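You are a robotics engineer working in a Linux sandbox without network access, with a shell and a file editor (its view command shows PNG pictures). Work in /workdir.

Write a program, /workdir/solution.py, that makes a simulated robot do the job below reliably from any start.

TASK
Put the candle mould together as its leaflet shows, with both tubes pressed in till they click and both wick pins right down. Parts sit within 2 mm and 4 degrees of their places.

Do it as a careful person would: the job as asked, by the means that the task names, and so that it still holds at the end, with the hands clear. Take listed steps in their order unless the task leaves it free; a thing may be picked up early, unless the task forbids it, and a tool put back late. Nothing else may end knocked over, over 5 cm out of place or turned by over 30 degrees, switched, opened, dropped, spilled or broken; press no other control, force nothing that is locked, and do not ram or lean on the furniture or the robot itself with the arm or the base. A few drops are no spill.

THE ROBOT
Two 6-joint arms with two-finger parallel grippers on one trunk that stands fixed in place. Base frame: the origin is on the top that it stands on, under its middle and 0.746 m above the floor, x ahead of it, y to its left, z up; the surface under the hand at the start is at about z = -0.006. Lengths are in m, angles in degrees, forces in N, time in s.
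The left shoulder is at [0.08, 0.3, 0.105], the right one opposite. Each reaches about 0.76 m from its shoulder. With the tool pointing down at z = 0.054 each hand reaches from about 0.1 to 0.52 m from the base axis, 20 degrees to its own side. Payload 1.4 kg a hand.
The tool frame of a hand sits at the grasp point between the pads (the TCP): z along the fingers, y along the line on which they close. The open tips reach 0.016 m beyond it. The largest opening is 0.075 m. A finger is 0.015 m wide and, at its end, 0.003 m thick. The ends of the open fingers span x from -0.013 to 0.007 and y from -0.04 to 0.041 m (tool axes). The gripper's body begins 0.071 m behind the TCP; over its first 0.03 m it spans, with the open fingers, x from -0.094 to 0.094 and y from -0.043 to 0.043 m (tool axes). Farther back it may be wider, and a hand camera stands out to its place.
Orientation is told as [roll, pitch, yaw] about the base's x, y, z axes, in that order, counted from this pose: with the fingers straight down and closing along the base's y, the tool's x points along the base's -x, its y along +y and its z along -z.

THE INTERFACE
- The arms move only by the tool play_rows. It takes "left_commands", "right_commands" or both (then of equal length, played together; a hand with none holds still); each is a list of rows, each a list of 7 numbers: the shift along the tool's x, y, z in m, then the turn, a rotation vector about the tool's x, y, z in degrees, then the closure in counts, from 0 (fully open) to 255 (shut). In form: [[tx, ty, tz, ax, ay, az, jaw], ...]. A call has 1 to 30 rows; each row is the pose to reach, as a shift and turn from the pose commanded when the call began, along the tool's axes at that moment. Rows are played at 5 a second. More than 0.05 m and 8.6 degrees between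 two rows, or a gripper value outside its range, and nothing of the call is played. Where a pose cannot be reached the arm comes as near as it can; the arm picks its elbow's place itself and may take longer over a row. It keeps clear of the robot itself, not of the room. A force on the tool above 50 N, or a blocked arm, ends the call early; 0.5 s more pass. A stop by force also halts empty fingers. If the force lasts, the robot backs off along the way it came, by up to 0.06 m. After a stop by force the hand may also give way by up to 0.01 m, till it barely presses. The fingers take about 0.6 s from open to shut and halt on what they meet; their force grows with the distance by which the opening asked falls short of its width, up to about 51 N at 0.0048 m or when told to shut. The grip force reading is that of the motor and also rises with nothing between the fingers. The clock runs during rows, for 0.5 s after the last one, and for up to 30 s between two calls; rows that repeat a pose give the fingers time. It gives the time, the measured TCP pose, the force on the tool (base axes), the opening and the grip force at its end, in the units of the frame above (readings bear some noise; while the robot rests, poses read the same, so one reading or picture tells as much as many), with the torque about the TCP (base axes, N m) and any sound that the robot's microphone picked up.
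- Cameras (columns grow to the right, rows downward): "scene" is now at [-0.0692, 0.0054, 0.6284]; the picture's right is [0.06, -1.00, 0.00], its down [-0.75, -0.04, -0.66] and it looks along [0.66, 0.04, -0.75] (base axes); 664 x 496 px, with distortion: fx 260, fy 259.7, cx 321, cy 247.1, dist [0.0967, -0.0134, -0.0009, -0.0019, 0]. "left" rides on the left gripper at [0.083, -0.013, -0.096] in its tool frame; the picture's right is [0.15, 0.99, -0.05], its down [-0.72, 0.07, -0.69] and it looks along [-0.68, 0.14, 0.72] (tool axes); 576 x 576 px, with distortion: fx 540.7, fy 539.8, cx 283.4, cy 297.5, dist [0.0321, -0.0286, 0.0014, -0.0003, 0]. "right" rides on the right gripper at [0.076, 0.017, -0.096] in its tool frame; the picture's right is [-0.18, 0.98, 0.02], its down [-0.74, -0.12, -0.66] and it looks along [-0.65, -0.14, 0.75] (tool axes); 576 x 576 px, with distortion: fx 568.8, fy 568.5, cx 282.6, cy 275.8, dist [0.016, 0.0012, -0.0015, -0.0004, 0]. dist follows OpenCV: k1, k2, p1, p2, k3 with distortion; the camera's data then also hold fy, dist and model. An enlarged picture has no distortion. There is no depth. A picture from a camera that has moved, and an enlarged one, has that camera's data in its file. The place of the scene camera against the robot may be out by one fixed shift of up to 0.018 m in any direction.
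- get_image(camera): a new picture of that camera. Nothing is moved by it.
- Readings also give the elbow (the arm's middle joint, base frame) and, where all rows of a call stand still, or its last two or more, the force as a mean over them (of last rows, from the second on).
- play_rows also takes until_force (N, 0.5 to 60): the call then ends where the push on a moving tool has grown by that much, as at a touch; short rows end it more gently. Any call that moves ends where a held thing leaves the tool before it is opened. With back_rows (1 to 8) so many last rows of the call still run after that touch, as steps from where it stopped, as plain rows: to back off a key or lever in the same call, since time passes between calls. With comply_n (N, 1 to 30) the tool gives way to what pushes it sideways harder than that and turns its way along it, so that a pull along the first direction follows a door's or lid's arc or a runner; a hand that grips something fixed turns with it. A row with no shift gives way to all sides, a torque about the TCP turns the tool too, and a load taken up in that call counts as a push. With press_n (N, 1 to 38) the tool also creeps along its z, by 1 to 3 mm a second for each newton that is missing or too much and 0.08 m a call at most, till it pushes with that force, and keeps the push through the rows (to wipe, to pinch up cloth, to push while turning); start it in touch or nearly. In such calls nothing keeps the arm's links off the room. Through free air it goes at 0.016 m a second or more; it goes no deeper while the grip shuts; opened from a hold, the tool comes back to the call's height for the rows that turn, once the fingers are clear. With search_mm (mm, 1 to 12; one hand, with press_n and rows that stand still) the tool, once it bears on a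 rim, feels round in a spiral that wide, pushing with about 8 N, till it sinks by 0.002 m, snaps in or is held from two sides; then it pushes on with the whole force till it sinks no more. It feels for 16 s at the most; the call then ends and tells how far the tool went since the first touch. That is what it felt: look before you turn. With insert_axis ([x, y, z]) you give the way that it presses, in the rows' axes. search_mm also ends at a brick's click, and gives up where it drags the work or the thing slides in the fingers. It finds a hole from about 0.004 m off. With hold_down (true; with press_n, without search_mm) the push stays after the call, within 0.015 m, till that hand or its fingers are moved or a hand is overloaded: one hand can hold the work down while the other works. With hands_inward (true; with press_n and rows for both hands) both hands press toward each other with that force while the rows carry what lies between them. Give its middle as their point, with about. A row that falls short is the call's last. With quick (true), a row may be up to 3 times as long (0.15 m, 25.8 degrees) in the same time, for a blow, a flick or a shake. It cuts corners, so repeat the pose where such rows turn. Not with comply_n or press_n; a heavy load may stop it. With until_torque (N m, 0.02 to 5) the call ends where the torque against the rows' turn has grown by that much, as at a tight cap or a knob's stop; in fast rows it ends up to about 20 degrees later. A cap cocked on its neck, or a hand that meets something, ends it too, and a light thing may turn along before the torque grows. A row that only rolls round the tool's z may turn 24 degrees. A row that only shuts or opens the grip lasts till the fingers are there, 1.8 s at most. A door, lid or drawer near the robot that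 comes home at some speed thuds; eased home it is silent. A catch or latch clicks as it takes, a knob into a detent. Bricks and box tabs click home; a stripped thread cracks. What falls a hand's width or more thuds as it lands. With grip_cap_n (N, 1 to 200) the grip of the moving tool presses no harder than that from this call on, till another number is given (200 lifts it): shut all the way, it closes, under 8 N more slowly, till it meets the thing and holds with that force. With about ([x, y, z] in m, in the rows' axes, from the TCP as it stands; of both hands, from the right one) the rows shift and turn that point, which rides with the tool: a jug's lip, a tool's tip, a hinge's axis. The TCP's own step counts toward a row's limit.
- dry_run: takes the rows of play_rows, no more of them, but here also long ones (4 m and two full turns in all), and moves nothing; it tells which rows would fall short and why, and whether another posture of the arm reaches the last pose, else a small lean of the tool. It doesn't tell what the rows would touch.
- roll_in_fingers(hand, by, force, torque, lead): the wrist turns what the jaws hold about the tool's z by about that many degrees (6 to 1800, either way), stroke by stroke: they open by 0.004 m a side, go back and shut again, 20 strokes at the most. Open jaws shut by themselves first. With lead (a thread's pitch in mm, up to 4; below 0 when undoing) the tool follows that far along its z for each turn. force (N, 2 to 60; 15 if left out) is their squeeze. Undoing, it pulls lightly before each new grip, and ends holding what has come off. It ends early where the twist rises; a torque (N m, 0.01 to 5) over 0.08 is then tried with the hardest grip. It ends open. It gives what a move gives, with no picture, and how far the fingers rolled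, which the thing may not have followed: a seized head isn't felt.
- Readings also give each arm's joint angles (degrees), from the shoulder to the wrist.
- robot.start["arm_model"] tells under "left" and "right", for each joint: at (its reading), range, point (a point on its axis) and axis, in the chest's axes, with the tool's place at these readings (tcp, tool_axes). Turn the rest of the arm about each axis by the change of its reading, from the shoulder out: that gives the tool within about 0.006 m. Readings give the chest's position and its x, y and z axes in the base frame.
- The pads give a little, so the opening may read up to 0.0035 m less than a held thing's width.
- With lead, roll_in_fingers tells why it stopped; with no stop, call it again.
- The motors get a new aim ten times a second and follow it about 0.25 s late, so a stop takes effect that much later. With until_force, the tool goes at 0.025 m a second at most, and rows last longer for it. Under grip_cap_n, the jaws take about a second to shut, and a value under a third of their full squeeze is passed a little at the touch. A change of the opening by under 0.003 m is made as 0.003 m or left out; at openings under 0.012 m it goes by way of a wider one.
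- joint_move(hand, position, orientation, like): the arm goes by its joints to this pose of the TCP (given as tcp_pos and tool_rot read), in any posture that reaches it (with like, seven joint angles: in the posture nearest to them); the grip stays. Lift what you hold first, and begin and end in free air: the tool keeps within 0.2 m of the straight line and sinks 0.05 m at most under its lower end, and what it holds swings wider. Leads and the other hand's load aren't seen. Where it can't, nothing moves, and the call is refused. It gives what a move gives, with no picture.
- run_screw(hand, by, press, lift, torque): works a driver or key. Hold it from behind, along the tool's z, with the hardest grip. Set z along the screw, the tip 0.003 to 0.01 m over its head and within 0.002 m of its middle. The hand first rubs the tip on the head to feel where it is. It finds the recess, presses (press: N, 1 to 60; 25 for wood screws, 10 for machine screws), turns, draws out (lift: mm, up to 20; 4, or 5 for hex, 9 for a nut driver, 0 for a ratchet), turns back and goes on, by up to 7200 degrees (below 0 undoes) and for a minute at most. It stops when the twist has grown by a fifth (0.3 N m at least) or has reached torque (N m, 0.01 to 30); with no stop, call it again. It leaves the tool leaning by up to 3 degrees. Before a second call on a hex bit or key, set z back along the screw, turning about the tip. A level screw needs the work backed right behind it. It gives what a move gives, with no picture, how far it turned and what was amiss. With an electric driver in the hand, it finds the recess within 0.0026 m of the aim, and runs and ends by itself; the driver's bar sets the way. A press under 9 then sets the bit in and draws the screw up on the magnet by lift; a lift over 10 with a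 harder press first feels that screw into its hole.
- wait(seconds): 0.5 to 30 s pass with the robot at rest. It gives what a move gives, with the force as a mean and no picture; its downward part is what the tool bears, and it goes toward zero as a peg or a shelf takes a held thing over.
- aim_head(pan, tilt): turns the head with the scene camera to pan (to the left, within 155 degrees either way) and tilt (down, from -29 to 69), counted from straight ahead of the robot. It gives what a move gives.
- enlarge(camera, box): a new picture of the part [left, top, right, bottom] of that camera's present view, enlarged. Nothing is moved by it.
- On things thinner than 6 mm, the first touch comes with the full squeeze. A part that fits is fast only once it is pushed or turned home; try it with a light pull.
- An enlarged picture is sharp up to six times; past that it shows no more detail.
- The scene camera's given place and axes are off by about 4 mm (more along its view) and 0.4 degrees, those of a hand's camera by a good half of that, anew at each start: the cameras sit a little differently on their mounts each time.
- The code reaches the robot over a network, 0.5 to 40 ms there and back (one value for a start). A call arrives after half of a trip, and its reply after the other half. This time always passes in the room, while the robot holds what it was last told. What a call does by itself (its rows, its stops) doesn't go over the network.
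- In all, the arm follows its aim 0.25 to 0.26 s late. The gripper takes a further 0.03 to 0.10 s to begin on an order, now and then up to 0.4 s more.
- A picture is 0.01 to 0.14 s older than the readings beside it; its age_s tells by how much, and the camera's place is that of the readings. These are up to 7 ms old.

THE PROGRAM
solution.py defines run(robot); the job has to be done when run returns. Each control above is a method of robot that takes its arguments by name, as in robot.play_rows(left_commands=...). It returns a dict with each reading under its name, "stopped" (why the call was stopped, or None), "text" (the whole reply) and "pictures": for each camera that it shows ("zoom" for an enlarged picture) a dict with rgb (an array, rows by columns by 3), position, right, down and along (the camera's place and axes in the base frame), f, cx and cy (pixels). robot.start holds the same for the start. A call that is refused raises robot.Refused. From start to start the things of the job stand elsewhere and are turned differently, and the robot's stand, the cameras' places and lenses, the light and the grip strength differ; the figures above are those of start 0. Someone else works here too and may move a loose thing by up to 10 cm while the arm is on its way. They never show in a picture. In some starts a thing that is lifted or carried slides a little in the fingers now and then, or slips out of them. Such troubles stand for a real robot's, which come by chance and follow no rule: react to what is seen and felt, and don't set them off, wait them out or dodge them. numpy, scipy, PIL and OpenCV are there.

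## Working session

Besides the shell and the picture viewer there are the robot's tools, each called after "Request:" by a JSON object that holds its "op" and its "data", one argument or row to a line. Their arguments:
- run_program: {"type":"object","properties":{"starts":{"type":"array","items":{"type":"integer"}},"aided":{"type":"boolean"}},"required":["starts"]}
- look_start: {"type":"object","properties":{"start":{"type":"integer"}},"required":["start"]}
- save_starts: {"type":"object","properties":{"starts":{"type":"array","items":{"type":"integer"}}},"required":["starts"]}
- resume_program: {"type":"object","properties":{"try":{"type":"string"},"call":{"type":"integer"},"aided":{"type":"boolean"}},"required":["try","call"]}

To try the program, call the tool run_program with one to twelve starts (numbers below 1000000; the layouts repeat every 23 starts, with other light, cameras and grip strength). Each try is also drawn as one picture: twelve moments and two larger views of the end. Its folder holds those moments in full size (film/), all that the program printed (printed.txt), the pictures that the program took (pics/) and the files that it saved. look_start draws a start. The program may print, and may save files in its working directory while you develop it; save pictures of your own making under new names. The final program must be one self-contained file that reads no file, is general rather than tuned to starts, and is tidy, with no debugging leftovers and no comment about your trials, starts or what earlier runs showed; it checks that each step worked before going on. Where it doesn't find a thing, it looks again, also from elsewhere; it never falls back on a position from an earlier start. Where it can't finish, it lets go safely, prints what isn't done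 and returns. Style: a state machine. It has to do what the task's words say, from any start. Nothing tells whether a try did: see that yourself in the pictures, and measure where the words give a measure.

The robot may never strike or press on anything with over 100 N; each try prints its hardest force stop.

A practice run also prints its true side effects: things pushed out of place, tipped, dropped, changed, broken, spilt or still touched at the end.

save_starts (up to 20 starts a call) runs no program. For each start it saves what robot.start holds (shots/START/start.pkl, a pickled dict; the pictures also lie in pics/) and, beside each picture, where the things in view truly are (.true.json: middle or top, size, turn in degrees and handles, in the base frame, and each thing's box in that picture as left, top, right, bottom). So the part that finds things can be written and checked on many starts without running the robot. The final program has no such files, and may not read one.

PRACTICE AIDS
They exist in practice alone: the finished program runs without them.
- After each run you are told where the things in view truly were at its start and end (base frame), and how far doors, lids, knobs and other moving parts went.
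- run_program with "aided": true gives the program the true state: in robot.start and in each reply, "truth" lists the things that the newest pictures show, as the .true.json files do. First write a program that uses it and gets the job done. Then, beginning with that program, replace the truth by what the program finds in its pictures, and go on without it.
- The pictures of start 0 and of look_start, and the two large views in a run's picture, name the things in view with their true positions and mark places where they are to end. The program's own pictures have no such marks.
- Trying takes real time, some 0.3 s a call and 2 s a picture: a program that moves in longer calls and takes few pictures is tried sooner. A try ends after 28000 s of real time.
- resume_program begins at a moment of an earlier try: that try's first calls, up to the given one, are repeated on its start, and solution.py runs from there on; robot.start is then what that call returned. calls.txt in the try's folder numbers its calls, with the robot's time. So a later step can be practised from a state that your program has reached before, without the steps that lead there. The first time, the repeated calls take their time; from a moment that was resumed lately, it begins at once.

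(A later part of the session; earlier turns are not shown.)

```bash
cd /workdir && cat src/g_job.py
```

```text
# --------------------------------------------------------------------------
# The job
# --------------------------------------------------------------------------

PAN_LEVEL = FOOT_TOP + COLLAR_TOP
BRIDGE_LEVEL = PAN_LEVEL + NOTCH - BRIDGE_UNDERSIDE
PIN_LEVEL = BRIDGE_LEVEL + BRIDGE_TOP - KNOB

# The leaflet's order: each kind of part, with its seats in the foot's axes.
LEAFLET = {"tube": [(-PITCH, 0, FOOT_TOP), (PITCH, 0, FOOT_TOP)],
           "pan": [(0, 0, PAN_LEVEL)],
           "bridge": [(0, 0, BRIDGE_LEVEL)],
           "pin": [(-PITCH, 0, PIN_LEVEL), (PITCH, 0, PIN_LEVEL)]}

# Of a part against its seat. aside: its largest level offset where it meets the seat;
# rise: its height over home; angle: its turn
Misfit = collections.namedtuple("Misfit", "aside rise angle")


class Job:
    """A state machine. Each state is a method that gives the next state.

    prepare, calibrate; then for each part survey, choose, approach, grasp, lift, carry, align,
    enter, lower or slide, press, centre, release, inspect; at last finish. A setback leads
    through recover back to survey, a lost part to seek, and an awkward grip to set_down."""

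    PATIENCE = 12           # setbacks in a row, with no part added

    def __init__(self, robot):
        self.link = Link(robot)
        self.arms = [Arm(self.link, side) for side in ("left", "right")]
        self.bench = Bench(self.link, self.arms)
        self.planner = Planner(self.bench)
        self.seated, self.clicked = {}, []
        self.arm = self.part = self.place = self.hold = self.grip = None
        self.viewers, self.engaged = [], False
        self.setbacks = self.most_built = 0

    def run(self):
        after_setback = {self.prepare: self.prepare, self.calibrate: self.prepare,
                         self.survey: self.survey, self.seek: self.survey,
                         self.choose: self.survey, self.recover: self.survey}
        state = self.prepare
        while state:
            trace("==", state.__name__)
            try:
                state = state()
            except Setback as setback:
                print(f"Setback in {state.__name__}: {setback}")
                trace("SETBACK", setback)
                self.setbacks += 1
                state = after_setback.get(state, self.recover)
            if self.setbacks > self.PATIENCE and state not in (self.finish, None):
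                state = self.give_up

    # What is done

    def built(self):
        return {place: part for place, part in self.seated.items()
                if part in self.bench.foot.riders}

    def undone(self):
        """The empty seats, by kind, in the leaflet's order."""
        empty = {kind: [place for place in places if place not in self.built()]
                 for kind, places in LEAFLET.items()}
        return [(kind, places) for kind, places in empty.items() if places]

    # The part against its seat

    def seat(self, place):
        foot = self.bench.foot
        return pose(foot.T[:3, :3], foot.point(place))

    def home(self, part, place):
        """The pose in a seat that is most like the part's present one. A pin makes for the hole
        in the bridge until it is in, and then for the middle of its tube."""
        seat = self.seat(place)
        if part.kind == "pin":
            bridge = self.seated[LEAFLET["bridge"][0]]
            holes = bridge.point([(-PITCH, 0, BRIDGE_TOP), (PITCH, 0, BRIDGE_TOP)])
            hole = min(holes, key=lambda p: length(p - seat[:3, 3]))
            seat[2, 3] = hole[2] - KNOB * part.size
            if part.T[2, 3] > hole[2] - 12:
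                seat[:2, 3] = hole[:2]
        if part.kind in ROUND:
            return pose(turn(swing(part.T[:3, 2], Z)) @ part.T[:3, :3], seat[:3, 3])
        return min(likenesses(part.kind, seat), key=lambda T: apart(T, part.T)[1])

    def meeting(self, part, place):
        """The points of a part that matter most for going into its seat."""
        if part.kind not in ROUND:
            return np.array([-PITCH * X, PITCH * X])
        rise = part.T[2, 3] - self.home(part, place)[2, 3]
        return np.array([Z * max(MOUTH[part.kind] - rise / part.size, 0)])

    def offsets(self, part, place):
        points = self.meeting(part, place)
        return flat(part.point(points) - part.at(self.home(part, place)).point(points))

    def misfit(self, part=None, place=None):
        part, place = part or self.part, place or self.place
        home, aside = self.home(part, place), max(map(length, self.offsets(part, place)))
        return Misfit(aside, part.T[2, 3] - home[2, 3], apart(home, part.T)[1])

    def entered(self, part=None, place=None):
        """Whether a part is past the mouth of its seat. A pin's point alone sticks in the hole."""
        aside, rise, angle = self.misfit(part, place)
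        part = part or self.part
        depth = 1.3 if part.kind == "pin" and aside < 1.8 else 3
        return aside < 4 and angle < 9 and rise < MOUTH[part.kind] * part.size - depth

    def sits(self, part, place):
        aside, rise, angle = self.misfit(part, place)
        return aside < 1.8 and rise < (0.6 if part.kind == "pin" else 1.7) and angle < 3

    # Looking and feeling

    def measure(self, reach=0):
        """The part's misfit, from new pictures."""
        part = self.part
        if self.arm.held:
            self.check_grip()
        part.T = shifted(part.T, Z * max(-self.misfit().rise, 0))
        sunk_pin = part.kind == "pin" and part.T[2, 3] < 40
        trace("      expect", *self.misfit())
        for wide, twist in ((reach, 0.3 if sunk_pin else 4), (16, 12)):
            if self.bench.track(part, self.viewers, wide, twist):
                trace("   misfit", part.kind, self.offsets(part, self.place).mean(0)[:2], self.misfit().rise, turn_of(part.T @ inverse(self.home(part, self.place))), "F", self.arm.read("ft_force"))
                return self.misfit()
        raise Setback(f"the {part.kind} isn't seen at the mould")

    def sight(self, part, leeway, reach, twist=4, swings=(0,)):
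        """Corrects a part's pose by the working hand's own camera; gives how far it was off.
        The swings are turns between the pads, which it tries till one fits well."""
        view, start, tool = self.arm.view(), part.T, self.arm.tool()
        others = [body for body in self.bench.things() if body is not self.part]
        best, found = SEEN, None
        for angle in swings:
            part.T = turned(start, tool[:3, 1] * angle, apply(tool, PINCH))
            support = Fit([(view, part)], {part: leeway}, others).acquire(reach, twist, 0.03)
            trace("sight", support, angle, apart(part.T, start), views=[view], bodies=[part], others=others)
            if support > best:
                best, found = support + 0.05, part.T
            if support > SEEN + 0.12:
                break
        part.T = start if found is None else found
        if found is None:
            raise Setback(f"the {self.arm.side} hand doesn't see the {part.kind}")
        return length(apply((found - start) @ self.grip, PINCH))

    def sight_held(self):
        self.check_grip()
        self.sight(self.part, (4, 5), 12, 8, (0, -14, 14, -28, 28))

    def gripping(self):
        width = self.hold.width * self.part.size
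        return 0.75 * width - 2.4 < self.arm.opening() < width + 3

    def check_grip(self):
        if not self.gripping():
            raise Setback(f"the {self.part.kind} isn't between the fingers")

    # Moves that several states share

    def held_by(self):
        """The tool's pose on the part, as it really is."""
        return inverse(self.part.T) @ self.arm.tool()

    def over_seat(self, rise):
        """The tool's pose with the held part at a height over its seat."""
        T = shifted(self.home(self.part, self.place), Z * rise)
        return self.arm.tool(self.arm.reaching(T @ self.held_by(), T[:3, 3]))

    def steer(self, rise, nudges=3):
        """Moves the held part to a height over its seat."""
        arm, part, goal = self.arm, self.part, self.over_seat(rise)
        if np.greater(apart(goal, arm.tool()), (5, 2)).any() or not nudges:
            arm.glide(goal, stride=4)
        point = apply(inverse(arm.tool()), part.point(self.meeting(part, self.place).mean(0)))
        weights = np.array([1, 1, 0.4, 0.7, 0.7, 0.2 if part.kind in ROUND else 0.9])
        for _ in range(nudges):
            if not arm.nudge(goal, point, weights):
                break

    def post_watcher(self):
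        """Brings the free hand's camera to where it sees the part meet its seat."""
        home = self.home(self.part, self.place)
        post = self.planner.post(Plan(0, self.arm, self.part, self.hold, self.held_by(), home))
        self.viewers = [self.arm]
        trace("post", post)
        if post is not None:
            watcher = self.planner.other(self.arm)
            self.planner.tried.append(watcher.tool(post))
            self.planner.travel(watcher, post)
            self.viewers.append(watcher)

    def clear_of_part(self, tool):
        """How far the tool has to rise from this pose till the fingertips are over the part."""
        return max(self.part.corners()[:, 2].max() - apply(tool, PINCH)[2] + 8, -2)

    def let_go(self):
        arm = self.arm
        arm.ease_off()
        arm.open_to(max(self.hold.loose, arm.opening()))
        arm.glide(shifted(arm.tool(), Z * (self.clear_of_part(arm.tool()) + 20)))
        arm.open_to(arm.WIDEST if self.engaged else arm.opening())

    def park(self):
        for arm in sorted(self.arms, key=lambda arm: arm is self.arm):
            self.planner.park(arm)
            if not arm.held and arm.jaw:
                arm.open_to(arm.WIDEST)

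    # States

    def prepare(self):
        for arm in self.arms:
            arm.find_mount(self.link.start["pictures"][arm.side])
            if np.abs(arm.joints() - arm.home).max() < 20:
                raised = pose(aimed(0, 30), flat(arm.pivots[0]) + (240, 0, 240))
                arm.fly([arm.posture(raised)[0], arm.parked()])
        self.park()
        self.bench.first_look()
        self.bench.survey()
        return self.calibrate

    def calibrate(self):
        """Shows the bench to each hand's camera from several sides."""
        bench, sightings = self.bench, []
        for arm in self.arms:
            for q in self.planner.tour(arm, 4 + self.setbacks):
                with contextlib.suppress(Setback):
                    self.planner.travel(arm, q, margin=45)
                    view = arm.view()
                    fit = Fit([(view, part) for part in bench.parts], {view.carrier: (10, 3)},
                              bench.things())
                    if fit.acquire(55, 7, 0.07, 3) > SEEN:
                        sightings.append((arm, arm.joints(), view))
                    trace("tour", np.array(list(fit.support.values())), sum(fit.count.values()), fit.drift(), views=[view], bodies=bench.parts, others=fit.others)
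            self.planner.travel(arm, arm.parked(), margin=45)
            if sum(sighting[0] is arm for sighting in sightings) < 3:
                raise Setback(f"the {arm.side} hand doesn't see enough of the bench")
        bench.calibrate(sightings)
        return self.survey

    def survey(self):
        self.park()
        self.bench.survey()
        if self.arm and self.arm.held:
            return self.carry
        if not self.undone():
            return self.finish
        kind, _ = self.undone()[0]
        return self.choose if any(part.kind == kind for part in self.bench.loose()) else self.seek

    def seek(self):
        """Goes over the table with the hands' cameras for a part that the head doesn't see."""
        bench, (kind, _) = self.bench, self.undone()[0]
        middles = itertools.product(*(np.arange(a + 80, b, 165) for a, b in zip(*TABLE)))
        for middle in sorted(map(np.array, middles), key=lambda m: length(m - bench.foot.T[:2, 3])):
            patch = np.array(list(itertools.product(*(middle[:, None] + (-50, 0, 50)), [20])))
            for arm in sorted(self.arms, key=lambda arm: -arm.radius(pose(p=patch.mean(0)))):
                post = self.planner.lookout(arm, patch, [])
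                if post is None:
                    continue
                self.planner.park(self.planner.other(arm))
                self.planner.tried.append(arm.tool(post))
                self.planner.travel(arm, post)
                search = Search(arm.view(), bench.parts, middle - 95, middle + 95)
                if bench.find(kind, search, by_hand=True):
                    self.park()
                    return self.choose
                break
        self.setbacks += 3
        raise Setback(f"no {kind} is in sight")

    def choose(self):
        """Picks the next part, its seat, and the arm and grip for it."""
        planner, (kind, places) = self.planner, self.undone()[0]
        parts = [part for part in self.bench.loose() if part.kind == kind]
        parts = [part for part in parts if not lies(part)] or parts
        pairs = list(itertools.product(parts, places))
        stuck = [pair for pair in pairs if kind in PUSHING and self.entered(*pair)][:1]
        hold = (RAISING if lies(parts[0]) else TAKING)[kind]
        if stuck and (kind == "tube" or 0.5 < self.misfit(*stuck[0]).rise < 10):
            hold = PUSHING[kind]

        def placing(place):
            if stuck:
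                return lambda arm, part, grip: (0, self.home(part, place))
            return functools.partial(planner.seating, seat=self.seat(place))

        options = sorted(((plan, place) for part, place in stuck or pairs
                          for plan in planner.plans(part, hold, placing(place))),
                         key=lambda option: option[0].cost)
        awkward = not stuck and all(plan.cost > 12 for plan, _ in options)
        removals = [plan for part in parts if awkward for plan in planner.removals(part)]
        if removals and (not options or cheapest(removals).cost < options[0][0].cost):
            plan, self.place = cheapest(removals), places[0]
        elif options:
            watched = (option for option in options if planner.post(option[0]) is not None)
            plan, self.place = next(watched, options[0])
        else:
            self.setbacks += 2
            self.bench.doubt(parts[0])
            raise Setback(f"no {kind} can be taken")
        _, self.arm, self.part, self.hold, self.grip, _ = plan
        self.engaged = bool(stuck)
        trace("chosen", kind + "!" * len(stuck) + "_" * any(plan is r for r in removals), self.arm.side, plan.cost, 180 - slant(self.grip), self.place, plan.grip[:3, 3])
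        planner.tried.append(self.part.T @ self.grip)
        return self.approach

    def approach(self):
        tool = self.part.T @ self.grip
        over = shifted(tool, Z * (self.clear_of_part(tool) + 22))
        self.arm.open_to(self.hold.wide)
        self.planner.travel(self.arm, self.arm.reaching(over))
        return self.grasp

    def grasp(self):
        """Brings the fingers round the part, guided by the hand's camera, and shuts them."""
        arm, seen = self.arm, self.part.at(self.part.T)
        leeway = (4, 3 if lies(seen) else 1 if seen.kind == "pin" else (0.5, 0.5, 3))
        clear = self.clear_of_part(seen.T @ self.grip)
        try:
            self.sight(seen, leeway, 10)
        except Setback:
            self.bench.doubt(self.part)
            raise
        arm.glide(shifted(seen.T @ self.grip, Z * (clear + 6)))
        if self.sight(seen, leeway, 5) > 5:
            raise Setback(f"the {seen.kind} has moved")
        arm.glide(seen.T @ self.grip, stride=6)
        for _ in range(6):
            self.sight(seen, leeway, 5)
            off = (seen.T @ self.grip - arm.tool())[:3, 3]
            trace("   off", off @ arm.tool()[:3, :3], turn_of(inverse(arm.tool()) @ seen.T @ self.grip))
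            if length(off) < 1.8 and abs(off @ arm.tool()[:3, 1]) < 1:
                break
            if length(off) > 10:
                raise Setback(f"the {arm.side} hand doesn't get to the {seen.kind}")
            arm.nudge(seen.T @ self.grip, PINCH, np.array([1, 1, 1, 0.5, 0.5, 0.5]))
        arm.open_to(0)
        trace("   gripped", arm.opening(), self.hold.width * seen.size, arm.read("gripper_force"))
        self.check_grip()
        if not self.engaged:
            self.part.T, arm.held = seen.T, self.part
            return self.lift
        self.post_watcher()
        if self.hold in PUSHING.values():
            return self.press
        arm.held = self.part
        return self.slide

    def lift(self):
        arm, part = self.arm, self.part
        in_block = part.kind == "pin" and not lies(part)
        arm.glide(shifted(arm.tool(), part.T[:3, 2] * 52 if in_block else Z * 25))
        self.sight_held()
        self.bench.glance()
        return self.carry

    def carry(self):
        arm, part = self.arm, self.part
        cost, goal = self.planner.seating(arm, part, self.held_by(), self.seat(self.place), 1)
        if cost == np.inf or self.place not in self.undone()[0][1]:
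            return self.set_down
        over = shifted(goal, Z * (MOUTH[part.kind] * part.size + 20))
        self.planner.travel(arm, arm.reaching(over @ self.held_by(), over[:3, 3]))
        self.post_watcher()
        return self.align

    def align(self):
        hover = MOUTH[self.part.kind] * self.part.size + 3.5
        for attempt in range(12):
            aside, rise, _ = self.measure(0 if attempt else 12)
            _, angle = apart(self.over_seat(hover), self.arm.tool())
            if aside < 0.8 + 0.05 * attempt and angle < 1.2 and rise < hover + 3:
                return self.enter
            self.steer(hover)
        raise Setback(f"the {self.part.kind} doesn't come over its seat")

    def enter(self):
        """Lowers the part, without force, till it is past the mouth of its seat."""
        self.link.clicks = 0
        for depth in (7, 9):
            self.steer(MOUTH[self.part.kind] * self.part.size - depth, 0)
            self.engaged = self.entered()
            self.measure(4)
            self.engaged = self.entered()
            if self.engaged:
                return self.slide if self.part.kind == "pin" else self.lower
        raise Setback(f"the {self.part.kind} doesn't enter its seat")

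    def lower(self):
        """Lowers the part in the middle of the play that its seat leaves it."""
        tube = self.part.kind == "tube"
        low = 4 if tube else 0.3
        aside, rise, angle = self.misfit()
        for attempt in range(7):
            if rise < low + 2 and aside < 0.6 + 0.08 * attempt and angle < 1.5:
                break
            self.steer(low, 1)
            aside, rise, angle = self.measure(4)
        return self.press if tube else self.release

    def slide(self):
        """Pushes a pin down through the tight hole in the bridge, with just the force it needs."""
        force = 4
        for stroke in range(30):
            rise = (self.misfit() if stroke % 4 != 3 else self.measure(4)).rise - 7
            if rise < 0:
                return self.press
            self.arm.push(self.arm.reaching(self.over_seat(rise)), self.part.middle(), -Z * force)
            trace("   slide", force, self.arm.read("ft_force"), *self.misfit())
            force = np.clip(force + 0.3 * (self.misfit().rise - rise), 1, 20)
        raise Setback("the pin doesn't slide down")

    def press(self):
        """Pushes a tube till it clicks, or a pin till its knob is down, no harder than needed."""
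        arm, part = self.arm, self.part
        home = self.over_seat(0) if arm.held else shifted(arm.tool(), -Z * (self.misfit().rise + 2))
        strongest = 42 if not arm.held else 30 if part.kind == "tube" else 22
        for force in range(6, strongest + 1, 4):
            arm.push(arm.reaching(home), part.middle(), -Z * force)
            trace("   push", force, arm.read("ft_force"), (arm.tool() - home)[:3, 3], turn_of(arm.tool() @ inverse(home)), arm.opening())
            if part.kind == "tube" and (self.link.clicks or force == 42):
                self.clicked.append(part)
                break
            if arm.tool()[2, 3] < home[2, 3] - 4.5:
                break
            if part.kind == "pin" and force > 6 and self.measure(4).rise < (force - 10) / 20:
                return self.centre if arm.held else self.release
        return self.release

    def centre(self):
        """Urges a pin's knob, and with it bridge and pan, to the middle of their play, and presses
        it down again there."""
        arm, force = self.arm, np.zeros(3)
        arm.ease_off()
        start = arm.joints()
        for attempt in range(7):
            if self.measure(4).aside < 0.7 + 0.05 * attempt:
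                break
            force -= 0.35 * self.offsets(self.part, self.place)[0].clip(-2, 2)
            arm.push(start, apply(arm.tool(), PINCH), force)
            trace("   urge", force, arm.joints() - start)
        if force.any():
            arm.ease_off()
            arm.push(arm.joints(), self.part.middle(), -Z * 9)
        return self.release

    def release(self):
        self.let_go()
        return self.inspect

    def inspect(self):
        """Checks the new part, and the pin before it, which it may have dragged aside."""
        part, riders = self.part, self.bench.foot.riders
        self.measure(5)
        trace("RESULT", part.kind, *self.misfit())
        if part.kind == "tube" and part not in self.clicked:
            raise Setback("the tube hasn't clicked")
        self.seated[self.place] = part
        riders.append(part)
        for place, other in self.built().items():
            if (other is part or other.kind == "pin") and not self.sits(other, place):
                riders.remove(other)
        if len(riders) <= self.most_built:
            raise Setback("no more parts sit right than before")
        self.most_built, self.setbacks, self.planner.tried = len(riders), 0, []
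        return self.survey

    def set_down(self):
        """Puts the held part on the table, so that it can be found and taken anew."""
        arm, grip = self.arm, self.held_by()
        cost, rest = self.planner.resting(arm, self.part, grip, self.planner.free_places(self.part))
        if cost == np.inf:
            raise Setback(f"there is no place to put the {self.part.kind}")
        trace("rest", cost, rest[:3, 3], slant(rest))
        self.planner.travel(arm, arm.reaching(shifted(rest @ grip, Z * 30)))
        self.sight_held()
        arm.glide(rest @ self.held_by(), stride=4)
        arm.open_to(max(self.hold.loose, arm.opening() + 5))
        arm.glide(arm.tool() @ pose(p=-Z * 20), stride=4)
        self.let_go()
        self.park()
        self.bench.parts.remove(self.part)
        self.setbacks += 1
        return self.survey

    def recover(self):
        """Frees the working hand. A part that is in its seat stays there."""
        arm, part = self.arm, self.part
        arm.ease_off()
        if arm.held and not self.gripping():
            arm.held = None
            aside, rise, _ = self.misfit()
            if aside > 8:
                self.bench.parts.remove(part)
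            elif not self.engaged:
                part.T = shifted(part.T, Z * (MOUTH[part.kind] * part.size - 5 - rise))
        if not arm.held:
            self.let_go()
        elif self.engaged:
            return self.release
        else:
            arm.glide(shifted(arm.tool(), Z * 20))
            self.sight_held()
        return self.survey

    def give_up(self):
        """Leaves the hands empty and clear of the work."""
        if self.arm and self.arm.held and not self.engaged:
            with contextlib.suppress(Setback):
                self.set_down()
        for step in ([self.let_go] if self.arm else []) + [self.park]:
            with contextlib.suppress(Setback):
                step()
        return self.finish

    def finish(self):
        trace("FINAL", *[(part.kind, *self.misfit(part, place)) for place, part in self.built().items()])
        for kind, places in self.undone():
            print(f"Not done: {len(places)} of {len(LEAFLET[kind])} {kind} seats still to fill.")
        if not self.undone():
            print("The candle mould is put together.")


def run(robot):
    Job(robot).run()
```

```bash
cd /workdir && cat src/d_arm.py src/b_shape.py; cat src/dev_pluck.py src/dev_resume.py
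```

```text
# --------------------------------------------------------------------------
# The robot
# --------------------------------------------------------------------------

class Setback(Exception):
    """A step did not go as planned; the job takes stock and tries again."""


class Link:
    """Calls the robot and keeps its newest readings."""

    def __init__(self, robot):
        self.robot, self.start = robot, robot.start
        self.reading = robot.start
        self.clicks = 0

    def call(self, control, **arguments):
        try:
            reply = getattr(self.robot, control)(**arguments)
        except self.robot.Refused as refusal:
            raise Setback(f"{control} was refused: {refusal}") from refusal
        if "left_tcp_pos" in reply:
            self.reading = reply
            self.clicks += any(sound in str(reply.get("heard")) for sound in ("click", "snap"))
        return reply

    def view(self, camera, carrier, mount, points=None, margin=0.0):
        """A new picture; enlarged to show these points and a margin (mm) round them."""
        if points is None:
            return View(self.call("get_image", camera=camera)["pictures"][camera], carrier, mount)
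        lens = self.start["pictures"][camera]
        extent = np.array(lens["rgb"].shape[1::-1])
        p = apply(inverse(carrier.T @ mount), points)
        depth = np.maximum(p[:, 2:], 20)
        slopes = p[:, :2] / depth
        r2 = np.minimum((slopes ** 2).sum(1, keepdims=True), 2)
        k1, k2 = lens.get("dist", (0, 0))[:2]
        pixels = slopes * (1 + k1 * r2 + k2 * r2 ** 2) * lens["f"] + (lens["cx"], lens["cy"])
        span = np.ptp(pixels, axis=0) + 2 * margin * lens["f"] / depth.mean()
        half = extent / 2 * np.clip((span / extent).max(), 1 / 6, 1)
        middle = np.clip((pixels.min(0) + pixels.max(0)) / 2, half, extent - half)
        box = np.rint([*(middle - half), *(middle + half)]).astype(int).tolist()
        reply = self.call("enlarge", camera=camera, box=box)
        return View(reply["pictures"]["zoom"], carrier, mount)


class Arm:
    """One arm. Its poses are true poses in the room: the joint readings are corrected by
    offsets, and the base by a shift, which are learnt from the hand camera's pictures."""

    JOINTS = [0, 1, 3, 4, 5, 6]
    STIFFNESS = np.array([80, 80, 80, 10, 10, 10])          # N m per radian
    TRAIL = np.array([0.15, 0.5, 0.28, 0.22, 0.22, 0.3])    # by friction, behind the command
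    SLIP = np.array([0.12, 0.2, 0.2, 0.2, 0.2, 0.2])        # the least step of a joint
    WIDEST = 75.0

    def __init__(self, link, side):
        self.link, self.side = link, side
        model = {key: np.array(value, float)
                 for key, value in link.start["arm_model"][side].items()}
        chest = pose(np.transpose(link.start["chest axes"]),
                     np.multiply(link.start["chest position"], 1000))
        self.home, self.limits = model["at"][self.JOINTS], model["range"][self.JOINTS]
        self.pivots = apply(chest, model["point"][self.JOINTS] * 1000)
        self.axes = unit(model["axis"][self.JOINTS] @ chest[:3, :3].T)
        tool_axes = Rotation.from_matrix(model["tool_axes"].T).as_matrix()
        self.home_tool = chest @ pose(tool_axes, model["tcp"] * 1000)
        self.mount = inverse(self.read_pose()) @ camera_pose(link.start["pictures"][side])
        self.offsets, self.shift = np.zeros(6), np.zeros(3)
        self.sag = np.zeros(6)      # of the joints, against their commands, in the present posture
        self.command, self.jaw, self.held = self.read_pose(), 0, None

    def find_mount(self, picture):
        """Corrects the camera's place on the hand by where it sees the fingers."""
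        camera = Body("camera", self.mount)
        fingers = Body("fingers", np.eye(4), fingers_shape(self.opening()))
        fit = Fit([(View(picture, camera, np.eye(4)), fingers)], {camera: (2.5, 0.25)})
        if fit.acquire(7, zoom=0.04, count=3) > 0.5:
            self.mount = camera.T

    # Readings

    def read(self, name):
        return np.array(self.link.reading[f"{self.side}_{name}"], float)

    def read_pose(self):
        R = Rotation.from_euler("xyz", self.read("tool_rot"), degrees=True).as_matrix()
        return pose(R @ FINGERS_DOWN, self.read("tcp_pos") * 1000)

    def opening(self):
        return float(self.read("width")) * 1000

    def joints(self):
        return self.solve(self.read_pose(), self.read("joint angles")[self.JOINTS])[0]

    def lead(self):
        """How far each joint's aim is ahead of it."""
        q = self.joints()
        return self.solve(self.command, q)[0] + self.sag - q

    # Kinematics

    def links(self, q):
        """How each link has moved from its place at the start."""
        moves = [np.eye(4)]
        for axis, pivot, angle in zip(self.axes, self.pivots, q - self.home):
            R = turn(axis * angle)
            moves.append(moves[-1] @ pose(R, pivot - R @ pivot))
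        return np.array(moves[1:])

    def forward(self, q):
        """The tool's pose as it would be read, and its shift and turn per degree of each joint."""
        links = self.links(q)
        T = links[-1] @ self.home_tool
        axes = np.einsum("nij,nj->ni", links[:, :3, :3], self.axes)
        pivots = np.einsum("nij,nj->ni", links[:, :3, :3], self.pivots) + links[:, :3, 3]
        return T, np.hstack([np.radians(np.cross(axes, T[:3, 3] - pivots)), axes]).T

    def solve(self, goal, q):
        for _ in range(15):
            T, J = self.forward(q)
            error = np.concatenate([goal[:3, 3] - T[:3, 3], turn_of(goal @ inverse(T))])
            if length(error) < 0.01:
                return q, True
            step = np.linalg.solve(J.T @ J + 1e-4 * np.eye(6), J.T @ error)
            q = q + step * min(1, 30 / np.abs(step).max())
        return q, False

    def tool(self, q=None):
        q = self.joints() if q is None else q
        return shifted(self.forward(q + self.offsets)[0], self.shift)

    def leverage(self, q, point):
        """The shift and turn, per degree of each joint, of a point that rides with the tool."""
        J = self.forward(q + self.offsets)[1]
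        J[:3] += np.radians(np.cross(J[3:].T, point - self.tool(q)[:3, 3])).T
        return J

    def outward(self, point):
        return unit(flat(point - self.pivots[0] - self.shift))

    def radius(self, T):
        return length(flat(T[:3, 3] - self.pivots[0] - self.shift))

    def posture(self, T):
        """The joint readings for a tool pose, and how far they stay from their limits."""
        q = self.home + (self.axes[0, 2] * bearing(self.outward(T[:3, 3])), 0, 20, 0, 0, 0)
        q, solved = self.solve(shifted(T, -self.shift), q)
        q = q - self.offsets
        room = np.minimum(q - self.limits[:, 0], self.limits[:, 1] - q).min()
        return q, room if solved else -90.0

    def leaning(self, T, about=None):
        """The posture for a tool pose, with the fingers leant outward as far as it needs."""
        axis = np.cross(self.outward(T[:3, 3]), Z)
        lean = 0.0
        while lean < 50:
            q, room = self.posture(turned(T, axis * lean, about))
            if room > 1:
                return q
            lean += min(1.2 - 0.6 * room, 8)
        return None

    def reaching(self, T, about=None):
        q = self.leaning(T, about)
        if q is None:
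            raise Setback(f"a pose is out of the {self.side} arm's reach")
        return q

    def hand(self, T, opening=None):
        opening = round(self.opening() if opening is None else opening)
        return Body(f"{self.side} hand", T, cached_hand(opening, tuple(self.mount[:3, 3].round())))

    def bodies(self, q=None, opening=None):
        """Hand, wrist and forearm."""
        q = self.joints() if q is None else q
        links = [shifted(T, self.shift) for T in self.links(q + self.offsets)]
        forearm = turn(swing(X, self.pivots[3] - self.pivots[2]))
        return [self.hand(links[5] @ self.home_tool, opening),
                Body("wrist", links[3] @ pose(p=self.pivots[4]), WRIST),
                Body("forearm", links[2] @ pose(forearm, self.pivots[2]), FOREARM)]

    def pedestal(self):
        return Body("pedestal", pose(p=flat(self.pivots[0] + self.shift)), PEDESTAL)

    def parked(self):
        aside = 40 * np.sign(self.pivots[0, 1])
        place = flat(self.pivots[0]) + self.shift + heading(aside) * 240 + Z * 270
        return self.posture(pose(aimed(aside, 30), place))[0]

    def viewpoints(self, target, distances):
        """Tool poses in which the camera has a point in view, clear of the fingers."""
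        lens = self.mount @ pose(turn(swing(Z, (0, -0.2, 1))))
        for azimuth, dip, distance, roll in itertools.product(
                range(0, 360, 15), (10, 23, 36, 49), distances, range(-50, 51, 25)):
            R = turn(Z * azimuth) @ turn(Y * dip) @ LOOKING_AHEAD @ turn(Z * roll)
            T = pose(R, target - R[:, 2] * distance) @ inverse(lens)
            if T[2, 3] > 100 and 190 < self.radius(T) < 540 and self.radius(T @ lens) > 115:
                yield T

    def view(self, points=None, margin=0.0):
        return self.link.view(self.side, self.hand(self.tool()), self.mount, points, margin)

    # Motion

    def play(self, poses):
        """Commands these poses of the tool, one in each row."""
        steps = [inverse(self.command) @ T for T in poses]
        rows = [[*map(float, T[:3, 3] / 1000), *map(float, turn_of(T)), self.jaw] for T in steps]
        before = self.tool()
        reply = self.link.call("play_rows", **{f"{self.side}_commands": rows})
        stopped = reply["stopped"] or "out of reach" * ("out of reach" in reply["text"])
        self.command = self.read_pose() if stopped else poses[-1]
        if self.held:
            self.held.T = self.tool() @ inverse(before) @ self.held.T
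        if stopped:
            raise Setback(f"the {self.side} arm was stopped: {stopped}")

    def aim_at(self, aims):
        for i in range(0, len(aims), 30):
            self.play([self.forward(q - self.sag)[0] for q in aims[i:i + 30]])

    def shift_aim(self, aim, rows):
        """Changes the joints' aims evenly to these."""
        self.aim_at(np.linspace(self.joints() + self.lead(), aim, rows + 1)[1:])

    def follow(self, postures, stride):
        """Goes through these postures in rows of at most stride mm."""
        track = [self.joints()]
        for goal in postures:
            start = track[-1]
            poses = [self.forward(start + s * (goal - start))[0] for s in np.linspace(0, 1, 9)]
            shift, angle = 8 * np.max([apart(a, b) for a, b in zip(poses, poses[1:])], axis=0)
            n = int(1.3 * max(shift / stride, angle / min(6, stride / 2))) + 1
            shares = np.arange(1, n + 1) / n
            shares -= 0.3 * np.sin(2 * np.pi * shares) / (2 * np.pi)
            track += [start + s * (goal - start) for s in shares]
        track[-1:] = [track[-2] + s * (track[-1] - track[-2]) for s in (0.6, 0.88, 1)]
        self.aim_at(track[1:] + self.TRAIL * np.tanh(np.diff(track, axis=0) / 0.015))

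    def fly(self, postures):
        """Goes through postures in free air, and learns how far the joints sag in the last."""
        self.sag = np.zeros(6)
        self.follow(postures, 22 if self.held else 35)
        self.sag = self.lead().clip(-2 * self.TRAIL, 2 * self.TRAIL) - self.lead()

    def glide(self, *goals, stride=8.0):
        """Moves the tool along straight lines."""
        poses = [self.tool()]
        for goal in goals:
            shift, angle = apart(poses[-1], goal)
            n = int(1.4 * max(shift, 3 * angle) / stride) + 1
            poses += [blend(poses[-1], goal, (i + 1) / n) for i in range(n)]
        self.follow([self.reaching(T) for T in poses[1:]], stride)

    def nudge(self, goal, point, weights):
        """Takes the tool a little nearer to a pose, by just those joints whose slip will do more
        good than harm. The weights are for the shift of a point (in the tool's axes) and for
        the turn. Tells whether there was anything to gain."""
        q, T = self.joints(), self.tool()
        error = weights * np.append(apply(goal - T, point), turn_of(goal @ inverse(T)))
        A = weights[:, None] * self.leverage(q, apply(T, point))

        def outcome(used):
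            step = used * np.linalg.lstsq(A * used, error, rcond=1e-3)[0]
            step = np.sign(step) * np.maximum(np.abs(step), self.SLIP)
            return np.hypot(length(A @ step - error), length(A * used * 0.5 * self.SLIP)), step

        step = min(map(outcome, itertools.product((0, 1), repeat=6)), key=lambda o: o[0])[1]
        trace("      nudge", error / weights, step, self.lead())
        if step.any():
            way, lead = np.sign(step), self.lead()
            needed = np.abs(step) + self.TRAIL
            wanted = way * np.clip(way * lead + self.SLIP / 2, needed, needed + 2 * self.TRAIL)
            self.shift_aim(q + np.where(way, wanted, lead / 2), 3)
        return step.any()

    def push(self, q, point, force):
        """Aims as far beyond a posture as makes the soft joints press on a point with a force."""
        torques = force @ np.degrees(self.leverage(q, point)[:3]) / 1000
        trail = self.TRAIL * np.tanh((q - self.joints()) / 0.5)
        self.shift_aim(q + trail + np.degrees(torques / self.STIFFNESS), 5)

    def ease_off(self):
        """Takes the strain out of the joints."""
        for _ in range(3):
            if (np.abs(self.lead()) > self.TRAIL).any():
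                self.shift_aim(self.joints(), 5)

    def open_to(self, opening):
        self.held = None
        self.jaw = int(np.clip(round(255 * (1 - opening / self.WIDEST)), 0, 255))
        self.play([self.command] * 3)


WRIST = block_of((-75, -40, -38), (56, 40, 110))
FOREARM = block_of((0, -35, -35), (240, 35, 45))
PEDESTAL = block_of((-55, -55, -50), (55, 55, 200), 50)
MAST = Body("mast", np.eye(4), block_of((-120, -60, 0), (30, 60, 680)))


@functools.lru_cache(maxsize=None)
def cached_hand(opening, camera):
    return hand_shape(opening, np.array(camera))


def aimed(azimuth, tilt, spin=0.0):
    """A tool orientation: fingers tilted from straight down toward an azimuth, then spun."""
    return turn(Z * azimuth) @ turn(-Y * tilt) @ FINGERS_DOWN @ turn(Z * spin)


# --------------------------------------------------------------------------
# Models of the parts: edges to look for, solids that hide and obstruct
# --------------------------------------------------------------------------

def box_solid(low, high, rounding=0.0):
    middle = (np.array(low) + high) / 2
    half = (np.array(high) - low) / 2 - rounding

    def distance(p):
        d = np.abs(p - middle) - half
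        return np.linalg.norm(np.maximum(d, 0), axis=-1) + np.minimum(d.max(-1), 0) - rounding
    return distance


def rod_solid(x, radius, z0, z1, rounding=0.0):
    def distance(p):
        a = np.hypot(p[..., 0] - x, p[..., 1]) - radius + rounding
        b = np.abs(p[..., 2] - (z0 + z1) / 2) - (z1 - z0) / 2 + rounding
        outside = np.hypot(np.maximum(a, 0), np.maximum(b, 0))
        return outside + np.minimum(np.maximum(a, b), 0) - rounding
    return distance


def hull_solid(corners):
    faces = np.unique(ConvexHull(np.reshape(corners, (-1, 3))).equations.round(6), axis=0)
    return lambda p: (p @ faces[:, :3].T + faces[:, 3]).max(-1)


class Shape:
    """Each edge sample is a row: point, tangent, and the signed radius of a rounded edge,
    whose outline lies that far from the point, square to the line of sight.
    The spot is a point that shows the part's colour: ranges of hue, saturation and value."""

    SPACING = 3.0

    def __init__(self, low, high, spot=None, colour=None):
        self.low, self.high = np.array(low, float), np.array(high, float)
        self.spot, self.colour = spot, colour
        self.edges = np.zeros((0, 7))
        self.solids, self.hollows = [], []

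    def add(self, points, tangents, rounding):
        for radius in {rounding, -rounding}:
            rows = np.column_stack([points, tangents, np.full(len(points), radius)])
            self.edges = np.vstack([self.edges, rows])

    def line(self, a, b, rounding=0.0, spacing=SPACING):
        a, b = np.array(a, float), np.array(b, float)
        n = max(1, round(length(b - a) / spacing))
        shares = (np.arange(n)[:, None] + 0.5) / n
        self.add(a + shares * (b - a), np.tile(unit(b - a), (n, 1)), rounding)

    def path(self, *corners):
        for a, b in zip(corners, corners[1:]):
            self.line(a, b, spacing=2.0)

    def circle(self, x, z, radius, rounding=0.0, n=36):
        out = np.array([heading(a) for a in np.arange(n) * 360 / n])
        self.add(out * radius + (x, 0, z), np.cross(Z, out), rounding)

    def box(self, low, high, rounding=0.0):
        self.solids.append(box_solid(low, high, rounding))
        corners = itertools.product(*zip(np.add(low, rounding), np.subtract(high, rounding)))
        for a, b in itertools.combinations(corners, 2):
            if np.count_nonzero(np.subtract(a, b)) == 1:
                self.line(a, b, rounding)

    def rod(self, x, radius, z0, z1, rounding=0.0, spacing=SPACING):
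        self.solids.append(rod_solid(x, radius, z0, z1, rounding))
        self.line((x, 0, z0 + rounding), (x, 0, z1 - rounding), radius, spacing)

    def balls(self):
        """Centres and radii of balls that fill out its edges."""
        centres, radii = self.edges[::3, :3], np.abs(self.edges[::3, 6])
        return centres, np.clip(-self.distance(centres), 0, radii)

    def distance(self, p):
        d = np.min([solid(p) for solid in self.solids], axis=0)
        for hollow in self.hollows:
            d = np.maximum(d, -hollow(p))
        return d


_carry=Job.carry
def _carry2(self):
    if self.hold is TAKING['tube']: return self.give_up
    return _carry(self)
_carry2.__name__='carry'
Job.carry=_carry2
KIT['tube']=1


_run=run
def run(robot):
    s=dict(robot.start); s['pictures']={c:robot.get_image(camera=c)['pictures'][c] for c in('scene','left','right')}
    print('arm_model' in s)
    s.setdefault('arm_model',{'left': {'at': [0.52, 25.33, 0.0, 76.0, 79.47, 89.56, 0.39], 'range': [[-148.0, 173.0], [-88.0, 118.0], [0.0, 0.0], [2.0, 175.0], [-88.0, 88.0], [2.0, 178.0], [-118.0, 118.0]], 'point': [[0.06, 0.3, -0.0409], [0.08, 0.2998, 0.0], [0.08, 0.2998, 0.0], [0.1929, 0.2988, 0.2387], [0.4449, 0.2965, 0.2493], [0.4834, 0.2962, 0.1748], [0.4434, 0.2963, 0.1401]], 'axis': [[0.0, 0.0, -1.0], [0.009, 1.0, 0.0], [0.0, 0.0, 0.0], [0.009, 1.0, 0.0], [0.009, 1.0, 0.0], [0.9999, -0.009, -0.0141], [0.0141, 0.0075, 0.9999]], 'slides': [False, False, False, False, False, False, False], 'tcp': [0.3976, 0.2954, 0.0097], 'tool_axes': [[-0.9999, 0.0023, 0.0141], [0.0022, 1.0, -0.0075], [-0.0141, -0.0075, -0.9999]]}, 'right': {'at': [0.49, 26.17, 0.0, 73.78, 81.58, 89.66, 0.55], 'range': [[-148.0, 173.0], [-88.0, 118.0], [0.0, 0.0], [2.0, 175.0], [-88.0, 88.0], [2.0, 178.0],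 [-118.0, 118.0]], 'point': [[0.06, -0.3, -0.0409], [0.08, -0.2998, 0.0], [0.08, -0.2998, 0.0], [0.1964, -0.2988, 0.237], [0.4481, -0.2966, 0.2538], [0.4856, -0.2963, 0.1787], [0.4452, -0.2965, 0.1445]], 'axis': [[0.0, 0.0, 1.0], [-0.0086, 1.0, 0.0], [0.0, 0.0, 0.0], [-0.0086, 1.0, 0.0], [-0.0086, 1.0, 0.0], [-0.9996, -0.0086, 0.0267], [-0.0267, 0.0058, -0.9996]], 'slides': [False, False, False, False, False, False, False], 'tcp': [0.3977, -0.2957, 0.0147], 'tool_axes': [[-0.9996, 0.001, 0.0267], [0.0012, 1.0, 0.0057], [-0.0267, 0.0058, -0.9996]]}})
    robot.start=s
    _run(robot)
```

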